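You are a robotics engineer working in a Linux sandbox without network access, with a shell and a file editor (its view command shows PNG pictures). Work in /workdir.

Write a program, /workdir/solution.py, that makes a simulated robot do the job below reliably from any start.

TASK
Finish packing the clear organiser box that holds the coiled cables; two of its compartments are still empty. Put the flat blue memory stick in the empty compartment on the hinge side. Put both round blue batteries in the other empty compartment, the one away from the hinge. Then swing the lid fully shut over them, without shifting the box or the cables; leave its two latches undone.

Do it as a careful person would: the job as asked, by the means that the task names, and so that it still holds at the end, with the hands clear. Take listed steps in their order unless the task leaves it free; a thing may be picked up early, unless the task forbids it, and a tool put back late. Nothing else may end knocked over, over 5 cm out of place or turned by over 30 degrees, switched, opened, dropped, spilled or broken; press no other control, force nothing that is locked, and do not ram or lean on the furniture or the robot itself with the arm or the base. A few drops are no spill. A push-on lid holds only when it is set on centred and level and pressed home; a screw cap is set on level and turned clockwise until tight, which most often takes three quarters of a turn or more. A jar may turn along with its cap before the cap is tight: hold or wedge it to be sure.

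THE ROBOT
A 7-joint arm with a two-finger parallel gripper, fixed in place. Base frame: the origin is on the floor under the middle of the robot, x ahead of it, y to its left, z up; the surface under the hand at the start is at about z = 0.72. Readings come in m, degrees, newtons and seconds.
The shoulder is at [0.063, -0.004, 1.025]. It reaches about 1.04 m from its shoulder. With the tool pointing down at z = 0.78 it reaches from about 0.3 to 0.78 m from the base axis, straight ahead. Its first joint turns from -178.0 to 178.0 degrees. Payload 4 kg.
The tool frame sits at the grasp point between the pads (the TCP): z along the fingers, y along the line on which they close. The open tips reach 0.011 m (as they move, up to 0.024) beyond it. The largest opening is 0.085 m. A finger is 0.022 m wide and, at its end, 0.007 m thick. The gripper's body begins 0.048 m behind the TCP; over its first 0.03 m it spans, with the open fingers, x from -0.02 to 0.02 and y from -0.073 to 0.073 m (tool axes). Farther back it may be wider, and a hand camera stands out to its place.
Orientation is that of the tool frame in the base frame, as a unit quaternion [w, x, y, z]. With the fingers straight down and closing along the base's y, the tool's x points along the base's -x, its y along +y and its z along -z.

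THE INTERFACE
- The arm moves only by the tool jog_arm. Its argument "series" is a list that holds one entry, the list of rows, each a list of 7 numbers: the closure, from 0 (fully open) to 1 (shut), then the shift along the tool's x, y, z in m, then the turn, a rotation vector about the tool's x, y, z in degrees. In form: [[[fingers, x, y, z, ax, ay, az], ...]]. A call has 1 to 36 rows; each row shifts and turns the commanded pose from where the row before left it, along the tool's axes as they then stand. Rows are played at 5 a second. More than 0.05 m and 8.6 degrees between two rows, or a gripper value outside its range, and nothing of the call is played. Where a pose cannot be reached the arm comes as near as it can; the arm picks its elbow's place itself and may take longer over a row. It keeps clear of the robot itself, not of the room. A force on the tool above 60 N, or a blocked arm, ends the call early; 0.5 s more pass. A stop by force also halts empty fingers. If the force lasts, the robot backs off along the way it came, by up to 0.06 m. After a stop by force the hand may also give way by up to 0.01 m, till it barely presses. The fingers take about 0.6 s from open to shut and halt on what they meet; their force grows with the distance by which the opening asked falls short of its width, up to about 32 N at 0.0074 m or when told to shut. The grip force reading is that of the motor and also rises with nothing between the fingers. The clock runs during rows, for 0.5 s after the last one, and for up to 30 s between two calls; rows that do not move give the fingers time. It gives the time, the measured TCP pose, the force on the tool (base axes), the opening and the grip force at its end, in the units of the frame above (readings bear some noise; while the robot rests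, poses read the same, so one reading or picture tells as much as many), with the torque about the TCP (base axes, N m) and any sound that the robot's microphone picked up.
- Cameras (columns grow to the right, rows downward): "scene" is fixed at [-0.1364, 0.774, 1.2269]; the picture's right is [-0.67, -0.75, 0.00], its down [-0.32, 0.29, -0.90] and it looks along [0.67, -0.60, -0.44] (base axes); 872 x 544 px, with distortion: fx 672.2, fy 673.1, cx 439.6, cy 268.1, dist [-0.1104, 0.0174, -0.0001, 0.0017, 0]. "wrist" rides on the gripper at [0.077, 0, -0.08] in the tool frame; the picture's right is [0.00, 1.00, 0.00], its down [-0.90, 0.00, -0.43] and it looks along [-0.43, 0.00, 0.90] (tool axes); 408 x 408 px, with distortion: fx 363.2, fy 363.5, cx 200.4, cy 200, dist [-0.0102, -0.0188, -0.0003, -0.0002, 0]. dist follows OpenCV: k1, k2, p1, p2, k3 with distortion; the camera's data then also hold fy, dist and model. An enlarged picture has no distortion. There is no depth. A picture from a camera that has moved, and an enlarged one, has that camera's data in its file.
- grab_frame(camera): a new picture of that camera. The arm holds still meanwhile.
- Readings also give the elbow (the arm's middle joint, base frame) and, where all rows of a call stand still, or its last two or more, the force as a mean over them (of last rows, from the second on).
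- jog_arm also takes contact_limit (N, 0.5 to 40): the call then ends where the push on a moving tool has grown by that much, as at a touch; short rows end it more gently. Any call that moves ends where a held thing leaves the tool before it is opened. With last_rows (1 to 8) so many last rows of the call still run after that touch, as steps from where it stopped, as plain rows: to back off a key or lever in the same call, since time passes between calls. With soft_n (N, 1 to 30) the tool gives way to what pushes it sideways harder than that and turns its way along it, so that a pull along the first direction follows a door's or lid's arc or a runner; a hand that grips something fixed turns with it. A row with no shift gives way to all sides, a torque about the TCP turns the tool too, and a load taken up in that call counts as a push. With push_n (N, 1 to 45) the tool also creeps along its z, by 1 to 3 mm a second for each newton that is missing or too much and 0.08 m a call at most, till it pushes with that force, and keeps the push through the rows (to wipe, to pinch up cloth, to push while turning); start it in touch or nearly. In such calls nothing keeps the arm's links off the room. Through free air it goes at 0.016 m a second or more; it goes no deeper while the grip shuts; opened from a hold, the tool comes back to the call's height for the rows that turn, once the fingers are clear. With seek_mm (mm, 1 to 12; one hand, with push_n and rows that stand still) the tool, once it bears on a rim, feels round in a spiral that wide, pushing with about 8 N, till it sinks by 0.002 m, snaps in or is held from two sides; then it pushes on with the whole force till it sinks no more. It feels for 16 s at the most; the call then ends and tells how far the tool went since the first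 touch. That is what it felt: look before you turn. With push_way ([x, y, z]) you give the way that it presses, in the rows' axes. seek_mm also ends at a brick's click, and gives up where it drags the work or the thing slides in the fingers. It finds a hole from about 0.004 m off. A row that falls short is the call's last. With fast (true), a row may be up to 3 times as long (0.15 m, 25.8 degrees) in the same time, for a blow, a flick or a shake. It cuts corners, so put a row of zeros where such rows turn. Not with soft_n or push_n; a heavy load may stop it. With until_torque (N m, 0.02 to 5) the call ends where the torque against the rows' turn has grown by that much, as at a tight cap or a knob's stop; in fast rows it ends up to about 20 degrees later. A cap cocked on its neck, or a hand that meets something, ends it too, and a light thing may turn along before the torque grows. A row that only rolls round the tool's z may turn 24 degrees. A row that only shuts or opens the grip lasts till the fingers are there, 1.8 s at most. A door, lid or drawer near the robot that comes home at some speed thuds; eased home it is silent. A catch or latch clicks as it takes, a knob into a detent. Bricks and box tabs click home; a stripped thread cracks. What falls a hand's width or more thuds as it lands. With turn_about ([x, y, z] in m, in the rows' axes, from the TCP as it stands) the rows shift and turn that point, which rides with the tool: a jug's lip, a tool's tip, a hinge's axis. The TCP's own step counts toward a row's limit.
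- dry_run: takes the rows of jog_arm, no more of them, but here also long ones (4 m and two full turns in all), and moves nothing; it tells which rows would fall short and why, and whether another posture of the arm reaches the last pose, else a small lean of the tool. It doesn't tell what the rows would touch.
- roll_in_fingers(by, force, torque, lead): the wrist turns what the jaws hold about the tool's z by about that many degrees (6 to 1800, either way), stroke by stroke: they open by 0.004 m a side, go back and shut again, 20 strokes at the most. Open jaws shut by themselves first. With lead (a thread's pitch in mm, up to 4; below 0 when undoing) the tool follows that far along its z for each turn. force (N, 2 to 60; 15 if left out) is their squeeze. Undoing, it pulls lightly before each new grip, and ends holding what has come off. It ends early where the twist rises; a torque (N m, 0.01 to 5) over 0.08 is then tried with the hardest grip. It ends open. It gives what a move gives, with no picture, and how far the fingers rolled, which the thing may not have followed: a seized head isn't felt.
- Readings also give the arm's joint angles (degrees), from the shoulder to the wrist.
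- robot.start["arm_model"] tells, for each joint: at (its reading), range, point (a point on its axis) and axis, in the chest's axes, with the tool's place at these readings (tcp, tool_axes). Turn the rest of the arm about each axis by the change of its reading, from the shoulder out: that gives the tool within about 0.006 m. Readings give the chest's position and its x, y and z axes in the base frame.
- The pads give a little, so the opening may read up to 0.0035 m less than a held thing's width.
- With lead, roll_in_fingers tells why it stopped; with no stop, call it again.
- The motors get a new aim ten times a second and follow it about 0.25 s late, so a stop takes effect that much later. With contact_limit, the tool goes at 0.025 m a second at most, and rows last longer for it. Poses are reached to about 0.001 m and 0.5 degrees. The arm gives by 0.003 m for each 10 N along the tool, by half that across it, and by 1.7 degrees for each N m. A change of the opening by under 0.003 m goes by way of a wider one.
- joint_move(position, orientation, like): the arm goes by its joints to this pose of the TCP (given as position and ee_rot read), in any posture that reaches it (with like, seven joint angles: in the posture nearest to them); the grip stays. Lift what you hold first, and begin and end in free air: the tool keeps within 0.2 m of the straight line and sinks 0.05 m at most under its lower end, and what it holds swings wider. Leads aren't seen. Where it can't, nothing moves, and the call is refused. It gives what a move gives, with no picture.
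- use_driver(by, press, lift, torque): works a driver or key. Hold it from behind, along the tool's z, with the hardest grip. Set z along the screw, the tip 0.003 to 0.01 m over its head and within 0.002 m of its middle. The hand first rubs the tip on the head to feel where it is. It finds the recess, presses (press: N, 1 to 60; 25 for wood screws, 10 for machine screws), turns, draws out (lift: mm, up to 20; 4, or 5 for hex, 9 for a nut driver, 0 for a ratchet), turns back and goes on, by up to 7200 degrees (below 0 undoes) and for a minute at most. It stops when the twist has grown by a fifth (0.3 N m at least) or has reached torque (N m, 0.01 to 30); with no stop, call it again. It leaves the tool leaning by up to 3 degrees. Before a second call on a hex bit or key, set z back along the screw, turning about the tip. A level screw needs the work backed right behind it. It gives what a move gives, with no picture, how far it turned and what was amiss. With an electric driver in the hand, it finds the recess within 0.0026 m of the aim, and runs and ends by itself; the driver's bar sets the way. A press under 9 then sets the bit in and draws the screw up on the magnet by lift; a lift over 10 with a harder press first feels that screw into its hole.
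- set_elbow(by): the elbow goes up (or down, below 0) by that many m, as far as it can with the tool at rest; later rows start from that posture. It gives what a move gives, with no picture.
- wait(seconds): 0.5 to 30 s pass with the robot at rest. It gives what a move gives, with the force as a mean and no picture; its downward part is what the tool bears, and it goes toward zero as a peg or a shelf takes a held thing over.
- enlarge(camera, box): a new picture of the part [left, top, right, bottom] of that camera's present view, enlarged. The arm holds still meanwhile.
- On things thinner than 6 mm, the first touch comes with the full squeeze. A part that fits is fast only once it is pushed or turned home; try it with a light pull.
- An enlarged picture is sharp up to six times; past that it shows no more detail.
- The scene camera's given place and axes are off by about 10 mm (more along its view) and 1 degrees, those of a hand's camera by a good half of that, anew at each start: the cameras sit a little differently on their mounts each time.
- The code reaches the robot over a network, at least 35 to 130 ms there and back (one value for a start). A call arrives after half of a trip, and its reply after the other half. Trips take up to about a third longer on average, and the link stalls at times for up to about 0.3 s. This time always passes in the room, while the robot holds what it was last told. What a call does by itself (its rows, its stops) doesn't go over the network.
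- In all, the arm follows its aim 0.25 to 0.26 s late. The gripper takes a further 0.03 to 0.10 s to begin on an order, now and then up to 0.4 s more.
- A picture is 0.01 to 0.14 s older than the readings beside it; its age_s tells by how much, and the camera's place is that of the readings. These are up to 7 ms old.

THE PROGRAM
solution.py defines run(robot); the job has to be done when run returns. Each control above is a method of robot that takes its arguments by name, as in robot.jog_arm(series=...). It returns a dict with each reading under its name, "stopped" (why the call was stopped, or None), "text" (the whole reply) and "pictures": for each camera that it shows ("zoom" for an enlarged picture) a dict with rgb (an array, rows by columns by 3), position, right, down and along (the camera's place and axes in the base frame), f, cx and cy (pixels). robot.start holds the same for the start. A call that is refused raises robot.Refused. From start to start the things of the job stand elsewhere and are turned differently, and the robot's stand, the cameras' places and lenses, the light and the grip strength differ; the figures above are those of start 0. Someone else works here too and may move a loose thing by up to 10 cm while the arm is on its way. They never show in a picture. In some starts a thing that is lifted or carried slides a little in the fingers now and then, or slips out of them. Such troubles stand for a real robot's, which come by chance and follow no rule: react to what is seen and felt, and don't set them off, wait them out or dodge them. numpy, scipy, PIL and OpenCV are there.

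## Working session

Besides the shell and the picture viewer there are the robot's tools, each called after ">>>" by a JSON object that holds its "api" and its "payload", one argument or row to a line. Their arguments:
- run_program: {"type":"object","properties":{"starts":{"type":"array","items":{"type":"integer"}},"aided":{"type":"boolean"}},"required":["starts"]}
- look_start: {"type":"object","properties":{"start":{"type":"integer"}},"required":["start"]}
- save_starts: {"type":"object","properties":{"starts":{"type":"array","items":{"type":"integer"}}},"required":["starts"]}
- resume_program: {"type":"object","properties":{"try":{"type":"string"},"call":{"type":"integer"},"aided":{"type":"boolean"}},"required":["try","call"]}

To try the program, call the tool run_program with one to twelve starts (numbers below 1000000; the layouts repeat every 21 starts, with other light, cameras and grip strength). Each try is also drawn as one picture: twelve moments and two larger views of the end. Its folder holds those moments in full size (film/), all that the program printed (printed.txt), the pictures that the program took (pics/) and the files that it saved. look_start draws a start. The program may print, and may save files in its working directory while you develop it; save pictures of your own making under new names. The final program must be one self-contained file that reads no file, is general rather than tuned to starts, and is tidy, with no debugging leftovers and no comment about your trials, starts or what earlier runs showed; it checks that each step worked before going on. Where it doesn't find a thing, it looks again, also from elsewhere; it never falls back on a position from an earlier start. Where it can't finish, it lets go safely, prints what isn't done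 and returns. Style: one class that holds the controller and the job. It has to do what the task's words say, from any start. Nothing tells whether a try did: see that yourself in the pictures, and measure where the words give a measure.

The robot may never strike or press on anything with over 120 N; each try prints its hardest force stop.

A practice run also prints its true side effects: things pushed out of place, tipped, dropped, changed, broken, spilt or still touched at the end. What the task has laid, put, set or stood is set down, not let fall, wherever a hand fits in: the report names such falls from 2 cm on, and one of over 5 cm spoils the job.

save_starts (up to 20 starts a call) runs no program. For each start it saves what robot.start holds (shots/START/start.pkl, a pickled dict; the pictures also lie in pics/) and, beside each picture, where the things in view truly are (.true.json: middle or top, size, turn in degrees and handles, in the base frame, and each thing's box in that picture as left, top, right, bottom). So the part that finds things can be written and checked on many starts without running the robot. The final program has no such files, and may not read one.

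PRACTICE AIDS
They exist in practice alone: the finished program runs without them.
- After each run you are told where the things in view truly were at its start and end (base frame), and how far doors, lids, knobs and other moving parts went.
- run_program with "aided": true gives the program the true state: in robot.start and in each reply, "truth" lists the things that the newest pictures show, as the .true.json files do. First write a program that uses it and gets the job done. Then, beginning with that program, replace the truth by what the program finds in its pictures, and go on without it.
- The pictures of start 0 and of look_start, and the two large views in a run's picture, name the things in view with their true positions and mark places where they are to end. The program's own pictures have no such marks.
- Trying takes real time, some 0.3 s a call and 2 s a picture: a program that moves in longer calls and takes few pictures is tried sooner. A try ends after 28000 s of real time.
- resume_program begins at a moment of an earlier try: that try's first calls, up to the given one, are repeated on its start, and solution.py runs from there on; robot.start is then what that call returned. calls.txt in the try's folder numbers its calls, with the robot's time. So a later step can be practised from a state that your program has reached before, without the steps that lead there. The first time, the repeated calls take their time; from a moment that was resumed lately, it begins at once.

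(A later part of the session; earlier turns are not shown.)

View /workdir/runs/034_start217/film.png

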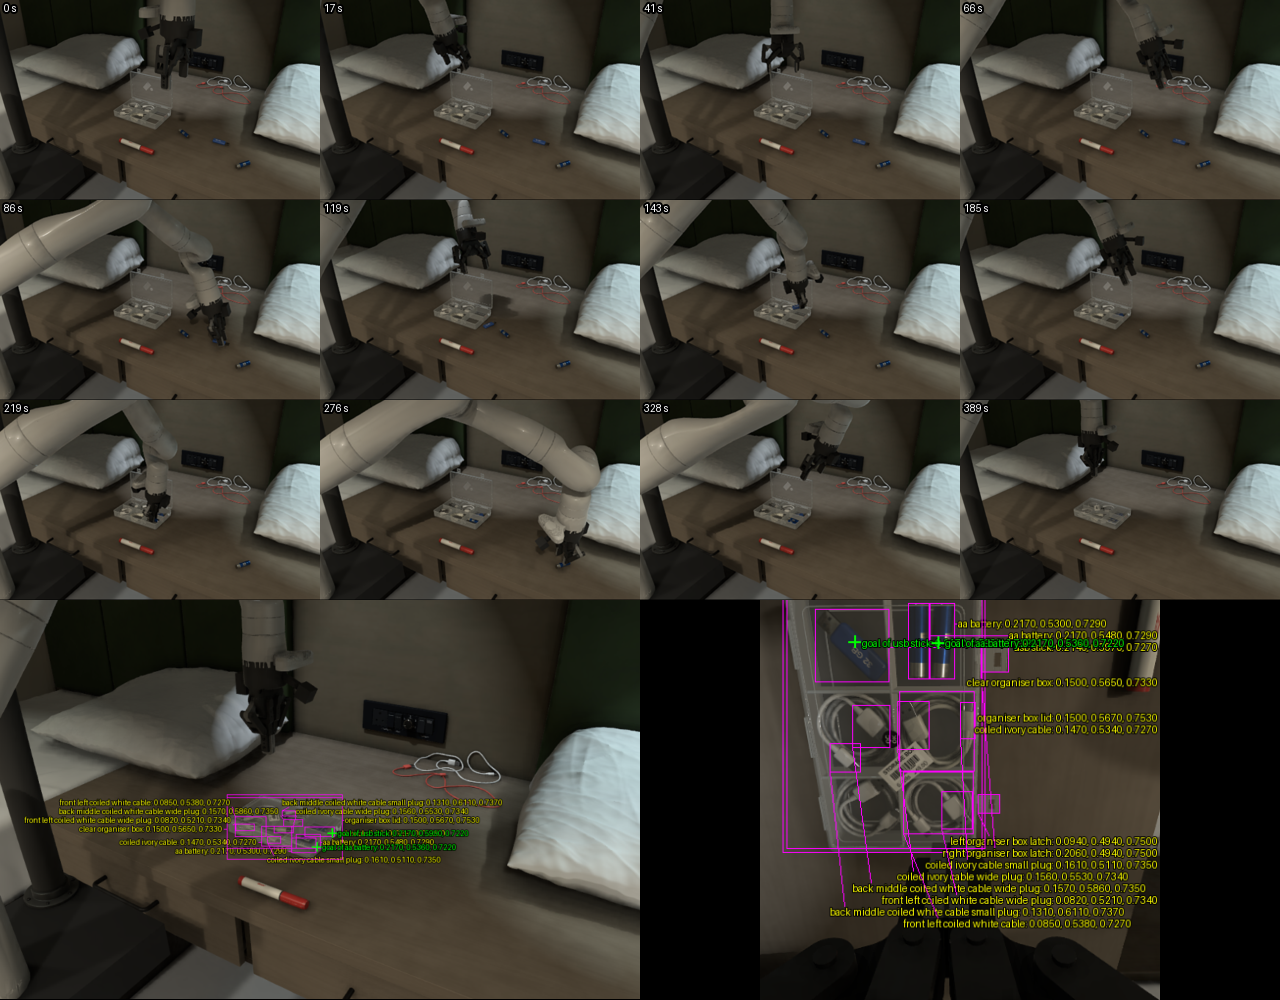

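>>> {"api": "run_program", "payload": {
  "starts": [221,222,223,224,225,226,227,228,229,230]
}}

```text
start 221: the program ran to its end; ended at 353 s after 207 calls; force stops 0; side effects: none; picture: runs/035_start221/film.png
truly, at the start (base frame, m): usb stick middle [0.271, 0.35, 0.724], turned 105.0 degrees; organiser box back right compartment top [0.267, 0.641, 0.722], turned 0.0 degrees; aa battery middle [0.465, 0.474, 0.727], turned 2.0 degrees; organiser box front right compartment top [0.267, 0.578, 0.722], turned 0.0 degrees; aa battery middle [0.609, 0.489, 0.727], turned -17.0 degrees; organiser box lid middle [0.2, 0.68, 0.813], turned to 87.7 degrees (shut 0.0, open 200.0); front left coiled white cable wide plug middle [0.133, 0.563, 0.734], turned 121.0 degrees; front left coiled white cable small plug middle [0.115, 0.596, 0.734], turned 119.0 degrees; front left coiled white cable middle [0.136, 0.58, 0.727]
truly, at the end (base frame, m): usb stick middle [0.267, 0.642, 0.727], turned -44.0 degrees; organiser box back right compartment top [0.267, 0.642, 0.722], turned 0.0 degrees; aa battery middle [0.268, 0.584, 0.729], turned -1.0 degrees; organiser box front right compartment top [0.267, 0.579, 0.722], turned 0.0 degrees; aa battery middle [0.268, 0.563, 0.729], turned -3.0 degrees; organiser box lid middle [0.2, 0.611, 0.753], turned to -0.0 degrees (shut 0.0, open 200.0); left organiser box latch middle [0.144, 0.537, 0.75], turned to 88.0 degrees (shut 0.0, open 110.0); right organiser box latch middle [0.256, 0.537, 0.75], turned to 88.0 degrees (shut 0.0, open 110.0); coiled ivory cable small plug middle [0.21, 0.555, 0.734], turned -93.0 degrees; coiled ivory cable wide plug middle [0.205, 0.597, 0.734], turned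 -69.0 degrees; coiled ivory cable middle [0.197, 0.578, 0.727]; back middle coiled white cable wide plug middle [0.208, 0.629, 0.734], turned 134.0 degrees; front left coiled white cable wide plug middle [0.133, 0.565, 0.733], turned 123.0 degrees; clear organiser box middle [0.2, 0.609, 0.733], turned 0.0 degrees; back middle coiled white cable small plug middle [0.181, 0.656, 0.741], turned 126.0 degrees; front left coiled white cable middle [0.135, 0.581, 0.727]
truly, parts that move: organiser box lid turns from 0 (shut) to 200 (open) degrees: 87.7 at the start, -0 to 87.9 on the way, -0 at the end; left organiser box latch turns from 0 (shut) to 110 (open) degrees: 88 at the start, 88 to 88 on the way, 88 at the end; right organiser box latch turns from 0 (shut) to 110 (open) degrees: 88 at the start, 88 to 88 on the way, 88 at the end
The stick and both batteries are packed and the lid is shut.

start 222: the program ran to its end; ended at 337 s after 214 calls; force stops 0; side effects: none; picture: runs/035_start222/film.png
truly, at the start (base frame, m): usb stick middle [0.537, 0.371, 0.724], turned 47.0 degrees; organiser box back right compartment top [0.212, 0.546, 0.722], turned 0.0 degrees; aa battery middle [0.266, 0.616, 0.727], turned -152.0 degrees; organiser box front right compartment top [0.212, 0.484, 0.722], turned 0.0 degrees; aa battery middle [0.315, 0.485, 0.727], turned -141.0 degrees; organiser box lid middle [0.145, 0.585, 0.813], turned to 87.9 degrees (shut 0.0, open 200.0); front left coiled white cable wide plug middle [0.077, 0.468, 0.734], turned 122.0 degrees; front left coiled white cable small plug middle [0.06, 0.501, 0.733], turned 118.0 degrees; front left coiled white cable middle [0.081, 0.485, 0.727]; back left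 coiled white cable small plug middle [0.064, 0.529, 0.736], turned -138.0 degrees; coiled ivory cable small plug middle [0.155, 0.459, 0.734], turned -92.0 degrees; back left coiled white cable wide plug middle [0.094, 0.546, 0.734], turned -146.0 degrees; back left coiled white cable middle [0.075, 0.548, 0.727]; coiled ivory cable middle [0.142, 0.482, 0.727]; coiled ivory cable wide plug middle [0.15, 0.501, 0.734], turned -67.0 degrees; clear organiser box middle [0.145, 0.513, 0.733], turned 0.0 degrees
truly, at the end (base frame, m): usb stick middle [0.214, 0.548, 0.727], turned -51.0 degrees; organiser box back right compartment top [0.212, 0.547, 0.722], turned 0.0 degrees; aa battery middle [0.212, 0.489, 0.729], turned 179.0 degrees; organiser box front right compartment top [0.212, 0.484, 0.722], turned 0.0 degrees; aa battery middle [0.213, 0.466, 0.729], turned -176.0 degrees; organiser box lid middle [0.145, 0.515, 0.753], turned to -0.0 degrees (shut 0.0, open 200.0); left organiser box latch middle [0.089, 0.442, 0.75], turned to 88.0 degrees (shut 0.0, open 110.0); right organiser box latch middle [0.201, 0.442, 0.75], turned to 88.0 degrees (shut 0.0, open 110.0); coiled ivory cable small plug middle [0.155, 0.459, 0.734], turned -92.0 degrees; coiled ivory cable wide plug middle [0.15, 0.501, 0.734], turned -67.0 degrees; coiled ivory cable middle [0.142, 0.483, 0.727]; back middle coiled white cable wide plug middle [0.148, 0.534, 0.734], turned 131.0 degrees; front left coiled white cable wide plug middle [0.078, 0.469, 0.733], turned 124.0 degrees; clear organiser box middle [0.145, 0.514, 0.733], turned 0.0 degrees; front left coiled white cable middle [0.08, 0.486, 0.727]; front left coiled white cable small plug middle [0.06, 0.502, 0.734],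 turned 116.0 degrees
truly, parts that move: organiser box lid turns from 0 (shut) to 200 (open) degrees: 87.9 at the start, -0 to 87.9 on the way, -0 at the end; right organiser box latch turns from 0 (shut) to 110 (open) degrees: 88 at the start, 88 to 88 on the way, 88 at the end; left organiser box latch turns from 0 (shut) to 110 (open) degrees: 88 at the start, 88 to 88 on the way, 88 at the end
The stick and both batteries are packed and the lid is shut.

start 223: the program ran to its end; ended at 334 s after 205 calls; force stops 0; side effects: none; picture: runs/035_start223/film.png
truly, at the start (base frame, m): usb stick middle [0.643, 0.462, 0.724], turned -76.0 degrees; organiser box back right compartment top [0.378, 0.597, 0.722], turned 0.0 degrees; aa battery middle [0.594, 0.331, 0.727], turned 39.0 degrees; organiser box front right compartment top [0.378, 0.534, 0.722], turned 0.0 degrees; aa battery middle [0.609, 0.581, 0.727], turned -146.0 degrees; organiser box lid middle [0.311, 0.635, 0.813], turned to 87.7 degrees (shut 0.0, open 200.0); front left coiled white cable wide plug middle [0.241, 0.518, 0.734], turned 119.0 degrees; front left coiled white cable small plug middle [0.226, 0.555, 0.734], turned 110.0 degrees; front left coiled white cable middle [0.246, 0.535, 0.727]; back left coiled white cable small plug middle [0.228, 0.58, 0.733], turned -144.0 degrees; back left coiled white cable middle [0.243, 0.597, 0.727]; back left coiled white cable wide plug middle [0.258, 0.618, 0.744], turned -95.0 degrees
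truly, at the end (base frame, m): usb stick middle [0.381, 0.6, 0.727], turned -42.0 degrees; organiser box back right compartment top [0.378, 0.597, 0.722], turned 0.0 degrees; aa battery middle [0.382, 0.518, 0.729], turned 5.0 degrees; organiser box front right compartment top [0.378, 0.534, 0.722], turned 0.0 degrees; aa battery middle [0.378, 0.546, 0.729], turned -178.0 degrees; organiser box lid middle [0.311, 0.565, 0.753], turned to -0.0 degrees (shut 0.0, open 200.0); right organiser box latch middle [0.367, 0.492, 0.75], turned to 88.0 degrees (shut 0.0, open 110.0); left organiser box latch middle [0.255, 0.491, 0.75], turned to 88.0 degrees (shut 0.0, open 110.0); coiled ivory cable small plug middle [0.321, 0.509, 0.736], turned -93.0 degrees; coiled ivory cable wide plug middle [0.313, 0.549, 0.733], turned -60.0 degrees; coiled ivory cable middle [0.309, 0.532, 0.728]; back middle coiled white cable wide plug middle [0.312, 0.583, 0.733], turned 130.0 degrees; clear organiser box middle [0.311, 0.563, 0.733], turned 0.0 degrees; front left coiled white cable wide plug middle [0.241, 0.518, 0.734], turned 119.0 degrees; back middle coiled white cable small plug middle [0.291, 0.607, 0.737], turned 134.0 degrees; front left coiled white cable middle [0.246, 0.535, 0.727]
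truly, parts that move: organiser box lid turns from 0 (shut) to 200 (open) degrees: 87.7 at the start, -0 to 87.7 on the way, -0 at the end; left organiser box latch turns from 0 (shut) to 110 (open) degrees: 88 at the start, 88 to 88 on the way, 88 at the end; right organiser box latch turns from 0 (shut) to 110 (open) degrees: 88 at the start, 88 to 88 on the way, 88 at the end; right bench drawer slides from 0 (shut) to 360 (open) mm: 0 at the start, 0 to 0 on the way, 0 at the end
The stick and both batteries are packed and the lid is shut.

start 224: the program ran to its end; ended at 319 s after 179 calls; force stops 0; side effects: none; picture: runs/035_start224/film.png
truly, at the start (base frame, m): usb stick middle [0.367, 0.674, 0.724], turned 83.0 degrees; organiser box back right compartment top [0.217, 0.608, 0.722], turned 0.0 degrees; aa battery middle [0.458, 0.613, 0.727], turned -96.0 degrees; organiser box front right compartment top [0.217, 0.546, 0.722], turned 0.0 degrees; aa battery middle [0.474, 0.481, 0.727], turned -151.0 degrees; organiser box lid middle [0.15, 0.647, 0.813], turned to 88.0 degrees (shut 0.0, open 200.0); front left coiled white cable wide plug middle [0.082, 0.53, 0.734], turned 121.0 degrees; front left coiled white cable small plug middle [0.065, 0.563, 0.734], turned 118.0 degrees; front left coiled white cable middle [0.085, 0.547, 0.727]; coiled ivory cable small plug middle [0.16, 0.521, 0.734], turned -92.0 degrees; back left coiled white cable small plug middle [0.07, 0.591, 0.733], turned -137.0 degrees; coiled ivory cable middle [0.148, 0.544, 0.727]
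truly, at the end (base frame, m): usb stick middle [0.222, 0.615, 0.727], turned 137.0 degrees; organiser box back right compartment top [0.217, 0.609, 0.722], turned 0.0 degrees; aa battery middle [0.217, 0.55, 0.729], turned 179.0 degrees; organiser box front right compartment top [0.217, 0.546, 0.722], turned 0.0 degrees; aa battery middle [0.214, 0.527, 0.729], turned -180.0 degrees; organiser box lid middle [0.15, 0.577, 0.753], turned to -0.0 degrees (shut 0.0, open 200.0); right organiser box latch middle [0.206, 0.504, 0.75], turned to 88.0 degrees (shut 0.0, open 110.0); left organiser box latch middle [0.094, 0.504, 0.75], turned to 88.0 degrees (shut 0.0, open 110.0); coiled ivory cable small plug middle [0.161, 0.521, 0.734], turned -92.0 degrees; coiled ivory cable wide plug middle [0.155, 0.563, 0.734], turned -68.0 degrees; coiled ivory cable middle [0.148, 0.545, 0.727]; back middle coiled white cable wide plug middle [0.157, 0.596, 0.734], turned 134.0 degrees; clear organiser box middle [0.15, 0.576, 0.733], turned 0.0 degrees; front left coiled white cable wide plug middle [0.083, 0.531, 0.734], turned 122.0 degrees; back middle coiled white cable small plug middle [0.131, 0.622, 0.738], turned 128.0 degrees; front left coiled white cable middle [0.085, 0.548, 0.727]
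truly, parts that move: organiser box lid turns from 0 (shut) to 200 (open) degrees: 88 at the start, -0 to 88 on the way, -0 at the end; right organiser box latch turns from 0 (shut) to 110 (open) degrees: 88 at the start, 88 to 88 on the way, 88 at the end; left organiser box latch turns from 0 (shut) to 110 (open) degrees: 88 at the start, 88 to 88 on the way, 88 at the end; right bench drawer slides from 0 (shut) to 360 (open) mm: 0 at the start, 0 to 0 on the way, 0 at the end
The stick and both batteries are packed and the lid is shut.

start 225: the program ran to its end; ended at 350 s after 213 calls; force stops 0; side effects: none; picture: runs/035_start225/film.png
truly, at the start (base frame, m): usb stick middle [0.326, 0.387, 0.724], turned 148.0 degrees; organiser box back right compartment top [0.125, 0.596, 0.722], turned 0.0 degrees; aa battery middle [0.214, 0.429, 0.727], turned 142.0 degrees; organiser box front right compartment top [0.125, 0.534, 0.722], turned 0.0 degrees; aa battery middle [0.356, 0.319, 0.727], turned 92.0 degrees; organiser box lid middle [0.058, 0.635, 0.813], turned to 87.6 degrees (shut 0.0, open 200.0); left organiser box latch middle [0.002, 0.628, 0.887], turned to 88.0 degrees (shut 0.0, open 110.0); right organiser box latch middle [0.114, 0.628, 0.887], turned to 88.0 degrees (shut 0.0, open 110.0); coiled ivory cable small plug middle [0.069, 0.509, 0.734], turned -91.0 degrees; front left coiled white cable wide plug middle [-0.01, 0.518, 0.734], turned 120.0 degrees; marker pen middle [0.158, 0.375, 0.729], turned 0.0 degrees; coiled ivory cable middle [0.056, 0.532, 0.727]; coiled ivory cable wide plug middle [0.065, 0.551, 0.734], turned -68.0 degrees; front left coiled white cable middle [-0.007, 0.535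, 0.727]; front left coiled white cable small plug middle [-0.027, 0.55, 0.734], turned 120.0 degrees; clear organiser box middle [0.058, 0.563, 0.733], turned 0.0 degrees
truly, at the end (base frame, m): usb stick middle [0.128, 0.597, 0.727], turned 133.0 degrees; organiser box back right compartment top [0.126, 0.598, 0.722], turned 0.0 degrees; aa battery middle [0.126, 0.542, 0.729], turned -179.0 degrees; organiser box front right compartment top [0.125, 0.535, 0.722], turned 0.0 degrees; aa battery middle [0.125, 0.525, 0.729], turned 4.0 degrees; organiser box lid middle [0.059, 0.566, 0.753], turned to -0.0 degrees (shut 0.0, open 200.0); left organiser box latch middle [0.002, 0.493, 0.75], turned to 88.0 degrees (shut 0.0, open 110.0); right organiser box latch middle [0.114, 0.493, 0.75], turned to 88.0 degrees (shut 0.0, open 110.0); coiled ivory cable small plug middle [0.069, 0.51, 0.734], turned -91.0 degrees; coiled ivory cable wide plug middle [0.065, 0.552, 0.734], turned -68.0 degrees; coiled ivory cable middle [0.056, 0.534, 0.727]; back middle coiled white cable wide plug middle [0.065, 0.585, 0.734], turned 132.0 degrees; clear organiser box middle [0.059, 0.565, 0.733], turned 0.0 degrees; front left coiled white cable wide plug middle [-0.01, 0.52, 0.734], turned 122.0 degrees; back middle coiled white cable small plug middle [0.04, 0.612, 0.74], turned 125.0 degrees; front left coiled white cable middle [-0.007, 0.537, 0.727]
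truly, parts that move: organiser box lid turns from 0 (shut) to 200 (open) degrees: 87.6 at the start, -0 to 87.7 on the way, -0 at the end; left organiser box latch turns from 0 (shut) to 110 (open) degrees: 88 at the start, 88 to 88 on the way, 88 at the end; right organiser box latch turns from 0 (shut) to 110 (open) degrees: 88 at the start, 88 to 88 on the way, 88 at the end; right bench drawer slides from 0 (shut) to 360 (open) mm: 0 at the start, 0 to 0 on the way, 0 at the end
The stick and both batteries are packed and the lid is shut.

start 226: the program ran to its end; ended at 364 s after 226 calls; force stops 0; side effects: none; picture: runs/035_start226/film.png
truly, at the start (base frame, m): usb stick middle [0.53, 0.32, 0.724], turned -171.0 degrees; organiser box back right compartment top [0.145, 0.597, 0.722], turned 0.0 degrees; aa battery middle [0.337, 0.5, 0.727], turned -52.0 degrees; organiser box front right compartment top [0.145, 0.534, 0.722], turned 0.0 degrees; aa battery middle [0.536, 0.465, 0.727], turned -158.0 degrees; organiser box lid middle [0.078, 0.635, 0.813], turned to 87.7 degrees (shut 0.0, open 200.0); marker pen middle [0.178, 0.375, 0.729], turned 0.0 degrees; coiled ivory cable small plug middle [0.089, 0.509, 0.733], turned -91.0 degrees; coiled ivory cable wide plug middle [0.084, 0.552, 0.735], turned -70.0 degrees; coiled ivory cable middle [0.075, 0.533, 0.727]; clear organiser box middle [0.078, 0.563, 0.733], turned 0.0 degrees; back middle coiled white cable wide plug middle [0.085, 0.584, 0.735], turned 133.0 degrees; front left coiled white cable wide plug middle [0.01, 0.518, 0.734], turned 120.0 degrees; front left coiled white cable middle [0.013, 0.535, 0.727]; back middle coiled white cable middle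 [0.08, 0.599, 0.727]; back middle coiled white cable small plug middle [0.058, 0.608, 0.738], turned 132.0 degrees
truly, at the end (base frame, m): usb stick middle [0.149, 0.597, 0.727], turned 131.0 degrees; organiser box back right compartment top [0.145, 0.597, 0.722], turned 0.0 degrees; aa battery middle [0.145, 0.54, 0.729], turned -1.0 degrees; organiser box front right compartment top [0.145, 0.534, 0.722], turned 0.0 degrees; aa battery middle [0.147, 0.511, 0.729], turned 0.0 degrees; organiser box lid middle [0.078, 0.566, 0.753], turned to -0.0 degrees (shut 0.0, open 200.0); left organiser box latch middle [0.022, 0.492, 0.75], turned to 88.0 degrees (shut 0.0, open 110.0); right organiser box latch middle [0.134, 0.492, 0.75], turned to 88.0 degrees (shut 0.0, open 110.0); coiled ivory cable small plug middle [0.089, 0.51, 0.733], turned -91.0 degrees; coiled ivory cable wide plug middle [0.084, 0.552, 0.734], turned -70.0 degrees; coiled ivory cable middle [0.075, 0.533, 0.727]; back middle coiled white cable wide plug middle [0.085, 0.584, 0.734], turned 133.0 degrees; front left coiled white cable wide plug middle [0.01, 0.519, 0.734], turned 120.0 degrees; clear organiser box middle [0.078, 0.564, 0.733], turned 0.0 degrees; back middle coiled white cable small plug middle [0.059, 0.609, 0.738], turned 130.0 degrees; front left coiled white cable middle [0.013, 0.536, 0.727]
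truly, parts that move: organiser box lid turns from 0 (shut) to 200 (open) degrees: 87.7 at the start, -0 to 87.8 on the way, -0 at the end; right organiser box latch turns from 0 (shut) to 110 (open) degrees: 88 at the start, 88 to 88 on the way, 88 at the end; left organiser box latch turns from 0 (shut) to 110 (open) degrees: 88 at the start, 88 to 88 on the way, 88 at the end; right bench drawer slides from 0 (shut) to 360 (open) mm: 0 at the start, 0 to 0 on the way, 0 at the end
The stick and both batteries are packed and the lid is shut.

start 227: the program ran to its end; ended at 351 s after 222 calls; force stops 0; side effects: none; picture: runs/035_start227/film.png
truly, at the start (base frame, m): usb stick middle [0.429, 0.369, 0.724], turned 73.0 degrees; organiser box back right compartment top [0.195, 0.597, 0.722], turned 0.0 degrees; aa battery middle [0.28, 0.527, 0.727], turned 136.0 degrees; organiser box front right compartment top [0.195, 0.534, 0.722], turned 0.0 degrees; aa battery middle [0.401, 0.564, 0.727], turned -92.0 degrees; organiser box lid middle [0.128, 0.635, 0.813], turned to 87.7 degrees (shut 0.0, open 200.0); marker pen middle [0.228, 0.375, 0.729], turned 0.0 degrees
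truly, at the end (base frame, m): usb stick middle [0.198, 0.596, 0.727], turned -48.0 degrees; organiser box back right compartment top [0.195, 0.597, 0.722], turned 0.0 degrees; aa battery middle [0.194, 0.54, 0.729], turned 179.0 degrees; organiser box front right compartment top [0.195, 0.534, 0.722], turned 0.0 degrees; aa battery middle [0.197, 0.513, 0.729], turned 4.0 degrees; organiser box lid middle [0.128, 0.565, 0.753], turned to -0.0 degrees (shut 0.0, open 200.0); left organiser box latch middle [0.072, 0.492, 0.75], turned to 88.0 degrees (shut 0.0, open 110.0); right organiser box latch middle [0.184, 0.492, 0.75], turned to 88.0 degrees (shut 0.0, open 110.0); coiled ivory cable small plug middle [0.139, 0.509, 0.733], turned -91.0 degrees; coiled ivory cable wide plug middle [0.134, 0.552, 0.735], turned -69.0 degrees; coiled ivory cable middle [0.125, 0.533, 0.727]; back middle coiled white cable wide plug middle [0.135, 0.584, 0.734], turned 133.0 degrees; front left coiled white cable wide plug middle [0.06, 0.519, 0.734], turned 120.0 degrees; clear organiser box middle [0.128, 0.564, 0.733], turned 0.0 degrees; back middle coiled white cable small plug middle [0.109, 0.609, 0.738], turned 131.0 degrees; front left coiled white cable middle [0.063, 0.536, 0.727]
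truly, parts that move: organiser box lid turns from 0 (shut) to 200 (open) degrees: 87.7 at the start, -0 to 87.8 on the way, -0 at the end; left organiser box latch turns from 0 (shut) to 110 (open) degrees: 88 at the start, 88 to 88 on the way, 88 at the end; right organiser box latch turns from 0 (shut) to 110 (open) degrees: 88 at the start, 88 to 88 on the way, 88 at the end; right bench drawer slides from 0 (shut) to 360 (open) mm: 0 at the start, 0 to 0 on the way, 0 at the end
The stick and both batteries are packed and the lid is shut.

start 228: the program ran to its end; ended at 338 s after 211 calls; force stops 0; side effects: none; picture: runs/035_start228/film.png
truly, at the start (base frame, m): usb stick middle [0.405, 0.453, 0.724], turned 114.0 degrees; organiser box back right compartment top [0.25, 0.597, 0.722], turned 0.0 degrees; aa battery middle [0.394, 0.646, 0.727], turned 160.0 degrees; organiser box front right compartment top [0.25, 0.534, 0.722], turned 0.0 degrees; aa battery middle [0.677, 0.426, 0.727], turned 142.0 degrees; organiser box lid middle [0.183, 0.635, 0.813], turned to 88.1 degrees (shut 0.0, open 200.0); marker pen middle [0.283, 0.375, 0.729], turned 0.0 degrees
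truly, at the end (base frame, m): usb stick middle [0.25, 0.596, 0.727], turned 132.0 degrees; organiser box back right compartment top [0.25, 0.598, 0.722], turned 0.0 degrees; aa battery middle [0.251, 0.546, 0.729], turned 180.0 degrees; organiser box front right compartment top [0.25, 0.535, 0.722], turned 0.0 degrees; aa battery middle [0.247, 0.517, 0.729], turned 175.0 degrees; organiser box lid middle [0.183, 0.566, 0.753], turned to -0.0 degrees (shut 0.0, open 200.0); right organiser box latch middle [0.24, 0.493, 0.75], turned to 88.0 degrees (shut 0.0, open 110.0); left organiser box latch middle [0.128, 0.492, 0.75], turned to 88.0 degrees (shut 0.0, open 110.0); coiled ivory cable small plug middle [0.194, 0.51, 0.735], turned -91.0 degrees; coiled ivory cable wide plug middle [0.186, 0.551, 0.734], turned -64.0 degrees; coiled ivory cable middle [0.18, 0.533, 0.727]; back middle coiled white cable wide plug middle [0.189, 0.585, 0.734], turned 133.0 degrees; clear organiser box middle [0.183, 0.564, 0.733], turned 0.0 degrees; front left coiled white cable wide plug middle [0.116, 0.519, 0.734], turned 123.0 degrees; front left coiled white cable middle [0.118, 0.536, 0.727]; back middle coiled white cable small plug middle [0.163, 0.61, 0.736], turned 129.0 degrees
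truly, parts that move: organiser box lid turns from 0 (shut) to 200 (open) degrees: 88.1 at the start, -0 to 88.1 on the way, -0 at the end; right organiser box latch turns from 0 (shut) to 110 (open) degrees: 88 at the start, 88 to 88 on the way, 88 at the end; left organiser box latch turns from 0 (shut) to 110 (open) degrees: 88 at the start, 88 to 88 on the way, 88 at the end; right bench drawer slides from 0 (shut) to 360 (open) mm: 0 at the start, 0 to 0 on the way, 0 at the end
The stick and both batteries are packed and the lid is shut.

start 229: the program ran to its end; ended at 380 s after 224 calls; force stops 0; side effects: none; picture: runs/035_start229/film.png
truly, at the start (base frame, m): usb stick middle [0.482, 0.394, 0.724], turned 104.0 degrees; organiser box back right compartment top [0.127, 0.596, 0.722], turned 0.0 degrees; aa battery middle [0.413, 0.59, 0.727], turned 148.0 degrees; organiser box front right compartment top [0.127, 0.533, 0.722], turned 0.0 degrees; aa battery middle [0.219, 0.47, 0.727], turned 179.0 degrees; organiser box lid middle [0.06, 0.635, 0.813], turned to 87.8 degrees (shut 0.0, open 200.0); front left coiled white cable wide plug middle [-0.008, 0.518, 0.734], turned 123.0 degrees; front left coiled white cable small plug middle [-0.025, 0.551, 0.734], turned 117.0 degrees; front left coiled white cable middle [-0.004, 0.536, 0.727]; coiled ivory cable small plug middle [0.071, 0.509, 0.735], turned -92.0 degrees; back left coiled white cable small plug middle [-0.021, 0.579, 0.734], turned -139.0 degrees; coiled ivory cable middle [0.057, 0.532, 0.728]; coiled ivory cable wide plug middle [0.065, 0.551, 0.734], turned -66.0 degrees; back left coiled white cable wide plug middle [0.01, 0.596, 0.734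], turned -146.0 degrees; back left coiled white cable middle [-0.009, 0.598, 0.727]; clear organiser box middle [0.06, 0.563, 0.733], turned 0.0 degrees
truly, at the end (base frame, m): usb stick middle [0.13, 0.597, 0.727], turned -44.0 degrees; organiser box back right compartment top [0.127, 0.597, 0.722], turned 0.0 degrees; aa battery middle [0.124, 0.513, 0.729], turned 173.0 degrees; organiser box front right compartment top [0.127, 0.534, 0.722], turned 0.0 degrees; aa battery middle [0.127, 0.54, 0.729], turned 180.0 degrees; organiser box lid middle [0.06, 0.565, 0.753], turned to -0.0 degrees (shut 0.0, open 200.0); left organiser box latch middle [0.004, 0.491, 0.75], turned to 88.0 degrees (shut 0.0, open 110.0); right organiser box latch middle [0.116, 0.491, 0.75], turned to 88.0 degrees (shut 0.0, open 110.0); coiled ivory cable small plug middle [0.071, 0.509, 0.735], turned -92.0 degrees; coiled ivory cable wide plug middle [0.065, 0.551, 0.734], turned -66.0 degrees; coiled ivory cable middle [0.057, 0.532, 0.728]; front left coiled white cable wide plug middle [-0.007, 0.519, 0.734], turned 123.0 degrees; back middle coiled white cable wide plug middle [0.064, 0.583, 0.734], turned 131.0 degrees; clear organiser box middle [0.06, 0.563, 0.733], turned 0.0 degrees; front left coiled white cable middle [-0.004, 0.536, 0.727]; front left coiled white cable small plug middle [-0.025, 0.552, 0.734], turned 117.0 degrees
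truly, parts that move: organiser box lid turns from 0 (shut) to 200 (open) degrees: 87.8 at the start, -0 to 87.8 on the way, -0 at the end; right organiser box latch turns from 0 (shut) to 110 (open) degrees: 88 at the start, 88 to 88 on the way, 88 at the end; left organiser box latch turns from 0 (shut) to 110 (open) degrees: 88 at the start, 88 to 88 on the way, 88 at the end
The stick and both batteries are packed and the lid is shut.

start 230: the program ran to its end; ended at 334 s after 210 calls; force stops 0; side effects: none; picture: runs/035_start230/film.png
truly, at the start (base frame, m): usb stick middle [0.403, 0.511, 0.724], turned 177.0 degrees; organiser box back right compartment top [0.267, 0.465, 0.722], turned 0.0 degrees; aa battery middle [0.347, 0.406, 0.727], turned -170.0 degrees; organiser box front right compartment top [0.267, 0.402, 0.722], turned 0.0 degrees; aa battery middle [0.589, 0.335, 0.727], turned 27.0 degrees; organiser box lid middle [0.2, 0.503, 0.813], turned to 87.6 degrees (shut 0.0, open 200.0); left organiser box latch middle [0.144, 0.496, 0.887], turned to 88.0 degrees (shut 0.0, open 110.0); right organiser box latch middle [0.256, 0.496, 0.887], turned to 88.0 degrees (shut 0.0, open 110.0); front left coiled white cable wide plug middle [0.133, 0.387, 0.734], turned 122.0 degrees; front left coiled white cable small plug middle [0.115, 0.419, 0.734], turned 119.0 degrees; back left coiled white cable small plug middle [0.119, 0.447, 0.734], turned -139.0 degrees; back left coiled white cable wide plug middle [0.15, 0.464, 0.734], turned -145.0 degrees; coiled ivory cable wide plug middle [0.207, 0.419, 0.734], turned -69.0 degrees; front left coiled white cable middle [0.136, 0.404, 0.727]; coiled ivory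 cable small plug middle [0.212, 0.377, 0.734], turned -91.0 degrees; back middle coiled white cable small plug middle [0.181, 0.477, 0.736], turned 131.0 degrees
truly, at the end (base frame, m): usb stick middle [0.27, 0.465, 0.727], turned 132.0 degrees; organiser box back right compartment top [0.267, 0.465, 0.722], turned 0.0 degrees; aa battery middle [0.267, 0.409, 0.729], turned 179.0 degrees; organiser box front right compartment top [0.267, 0.402, 0.722], turned 0.0 degrees; aa battery middle [0.268, 0.393, 0.729], turned 1.0 degrees; organiser box lid middle [0.2, 0.433, 0.753], turned to -0.0 degrees (shut 0.0, open 200.0); left organiser box latch middle [0.144, 0.359, 0.75], turned to 88.0 degrees (shut 0.0, open 110.0); right organiser box latch middle [0.256, 0.359, 0.75], turned to 88.0 degrees (shut 0.0, open 110.0); coiled ivory cable small plug middle [0.212, 0.377, 0.734], turned -91.0 degrees; coiled ivory cable wide plug middle [0.207, 0.419, 0.734], turned -69.0 degrees; coiled ivory cable middle [0.198, 0.401, 0.727]; back middle coiled white cable wide plug middle [0.205, 0.451, 0.734], turned 131.0 degrees; clear organiser box middle [0.2, 0.431, 0.733], turned 0.0 degrees; front left coiled white cable wide plug middle [0.133, 0.387, 0.734], turned 123.0 degrees; front left coiled white cable middle [0.136, 0.404, 0.727]; front left coiled white cable small plug middle [0.115, 0.419, 0.734], turned 119.0 degrees
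truly, parts that move: organiser box lid turns from 0 (shut) to 200 (open) degrees: 87.6 at the start, -0 to 87.7 on the way, -0 at the end; left organiser box latch turns from 0 (shut) to 110 (open) degrees: 88 at the start, 88 to 88 on the way, 88 at the end; right organiser box latch turns from 0 (shut) to 110 (open) degrees: 88 at the start, 88 to 88 on the way, 88 at the end; right bench drawer slides from 0 (shut) to 360 (open) mm: 0 at the start, 0 to 0 on the way, 0 at the end
The stick and both batteries are packed and the lid is shut.
```

```bash
cd /workdir && cmp dev/main.py solution.py && md5sum solution.py && wc -l solution.py && ls runs | tail -30 && ls runs/034_start217 && head -50 runs/034_start217/calls.txt && cat runs/034_start217/printed.txt
```

```text
eb3094df985b7cd09b11ddf01acaacd9  solution.py
1289 solution.py
030_start74
031_start51
032_start64
032_start77
032_start79
032_start80
033_start79
033_start83
033_start84
034_start210
034_start211
034_start212
034_start213
034_start214
034_start215
034_start216
034_start217
034_start218
034_start219
034_start220
035_start221
035_start222
035_start223
035_start224
035_start225
035_start226
035_start227
035_start228
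035_start229
035_start230
calls.txt
film
film.png
pics
printed.txt
solution.py
1 0.8 s jog_arm
2 0.8 s grab_frame
3 1.0 s dry_run
4 6.0 s jog_arm
5 6.0 s grab_frame
6 9.1 s dry_run
7 11.9 s jog_arm
8 11.9 s grab_frame
9 15.0 s dry_run
10 17.1 s jog_arm
11 17.2 s enlarge
12 19.0 s dry_run
13 21.8 s jog_arm
14 21.8 s enlarge
15 22.9 s dry_run
16 26.1 s jog_arm
17 26.2 s enlarge
18 27.3 s dry_run
19 33.7 s jog_arm
20 33.7 s enlarge
21 35.0 s dry_run
22 38.2 s jog_arm
23 38.2 s enlarge
24 40.9 s dry_run
25 44.9 s jog_arm
26 44.9 s enlarge
27 46.9 s jog_arm
28 47.0 s dry_run
29 50.3 s jog_arm
30 50.4 s grab_frame
31 50.5 s grab_frame
32 50.5 s enlarge
33 51.9 s jog_arm
34 51.9 s grab_frame
35 52.0 s enlarge
36 53.9 s jog_arm
37 54.0 s dry_run
38 56.5 s jog_arm
39 56.6 s grab_frame
40 57.2 s grab_frame
41 57.2 s enlarge
42 58.6 s jog_arm
43 58.6 s grab_frame
44 58.7 s enlarge
45 65.8 s dry_run
46 67.0 s jog_arm
47 73.7 s jog_arm
48 75.5 s jog_arm
49 77.3 s jog_arm
50 77.4 s grab_frame
The stick and both batteries are packed and the lid is shut.
```

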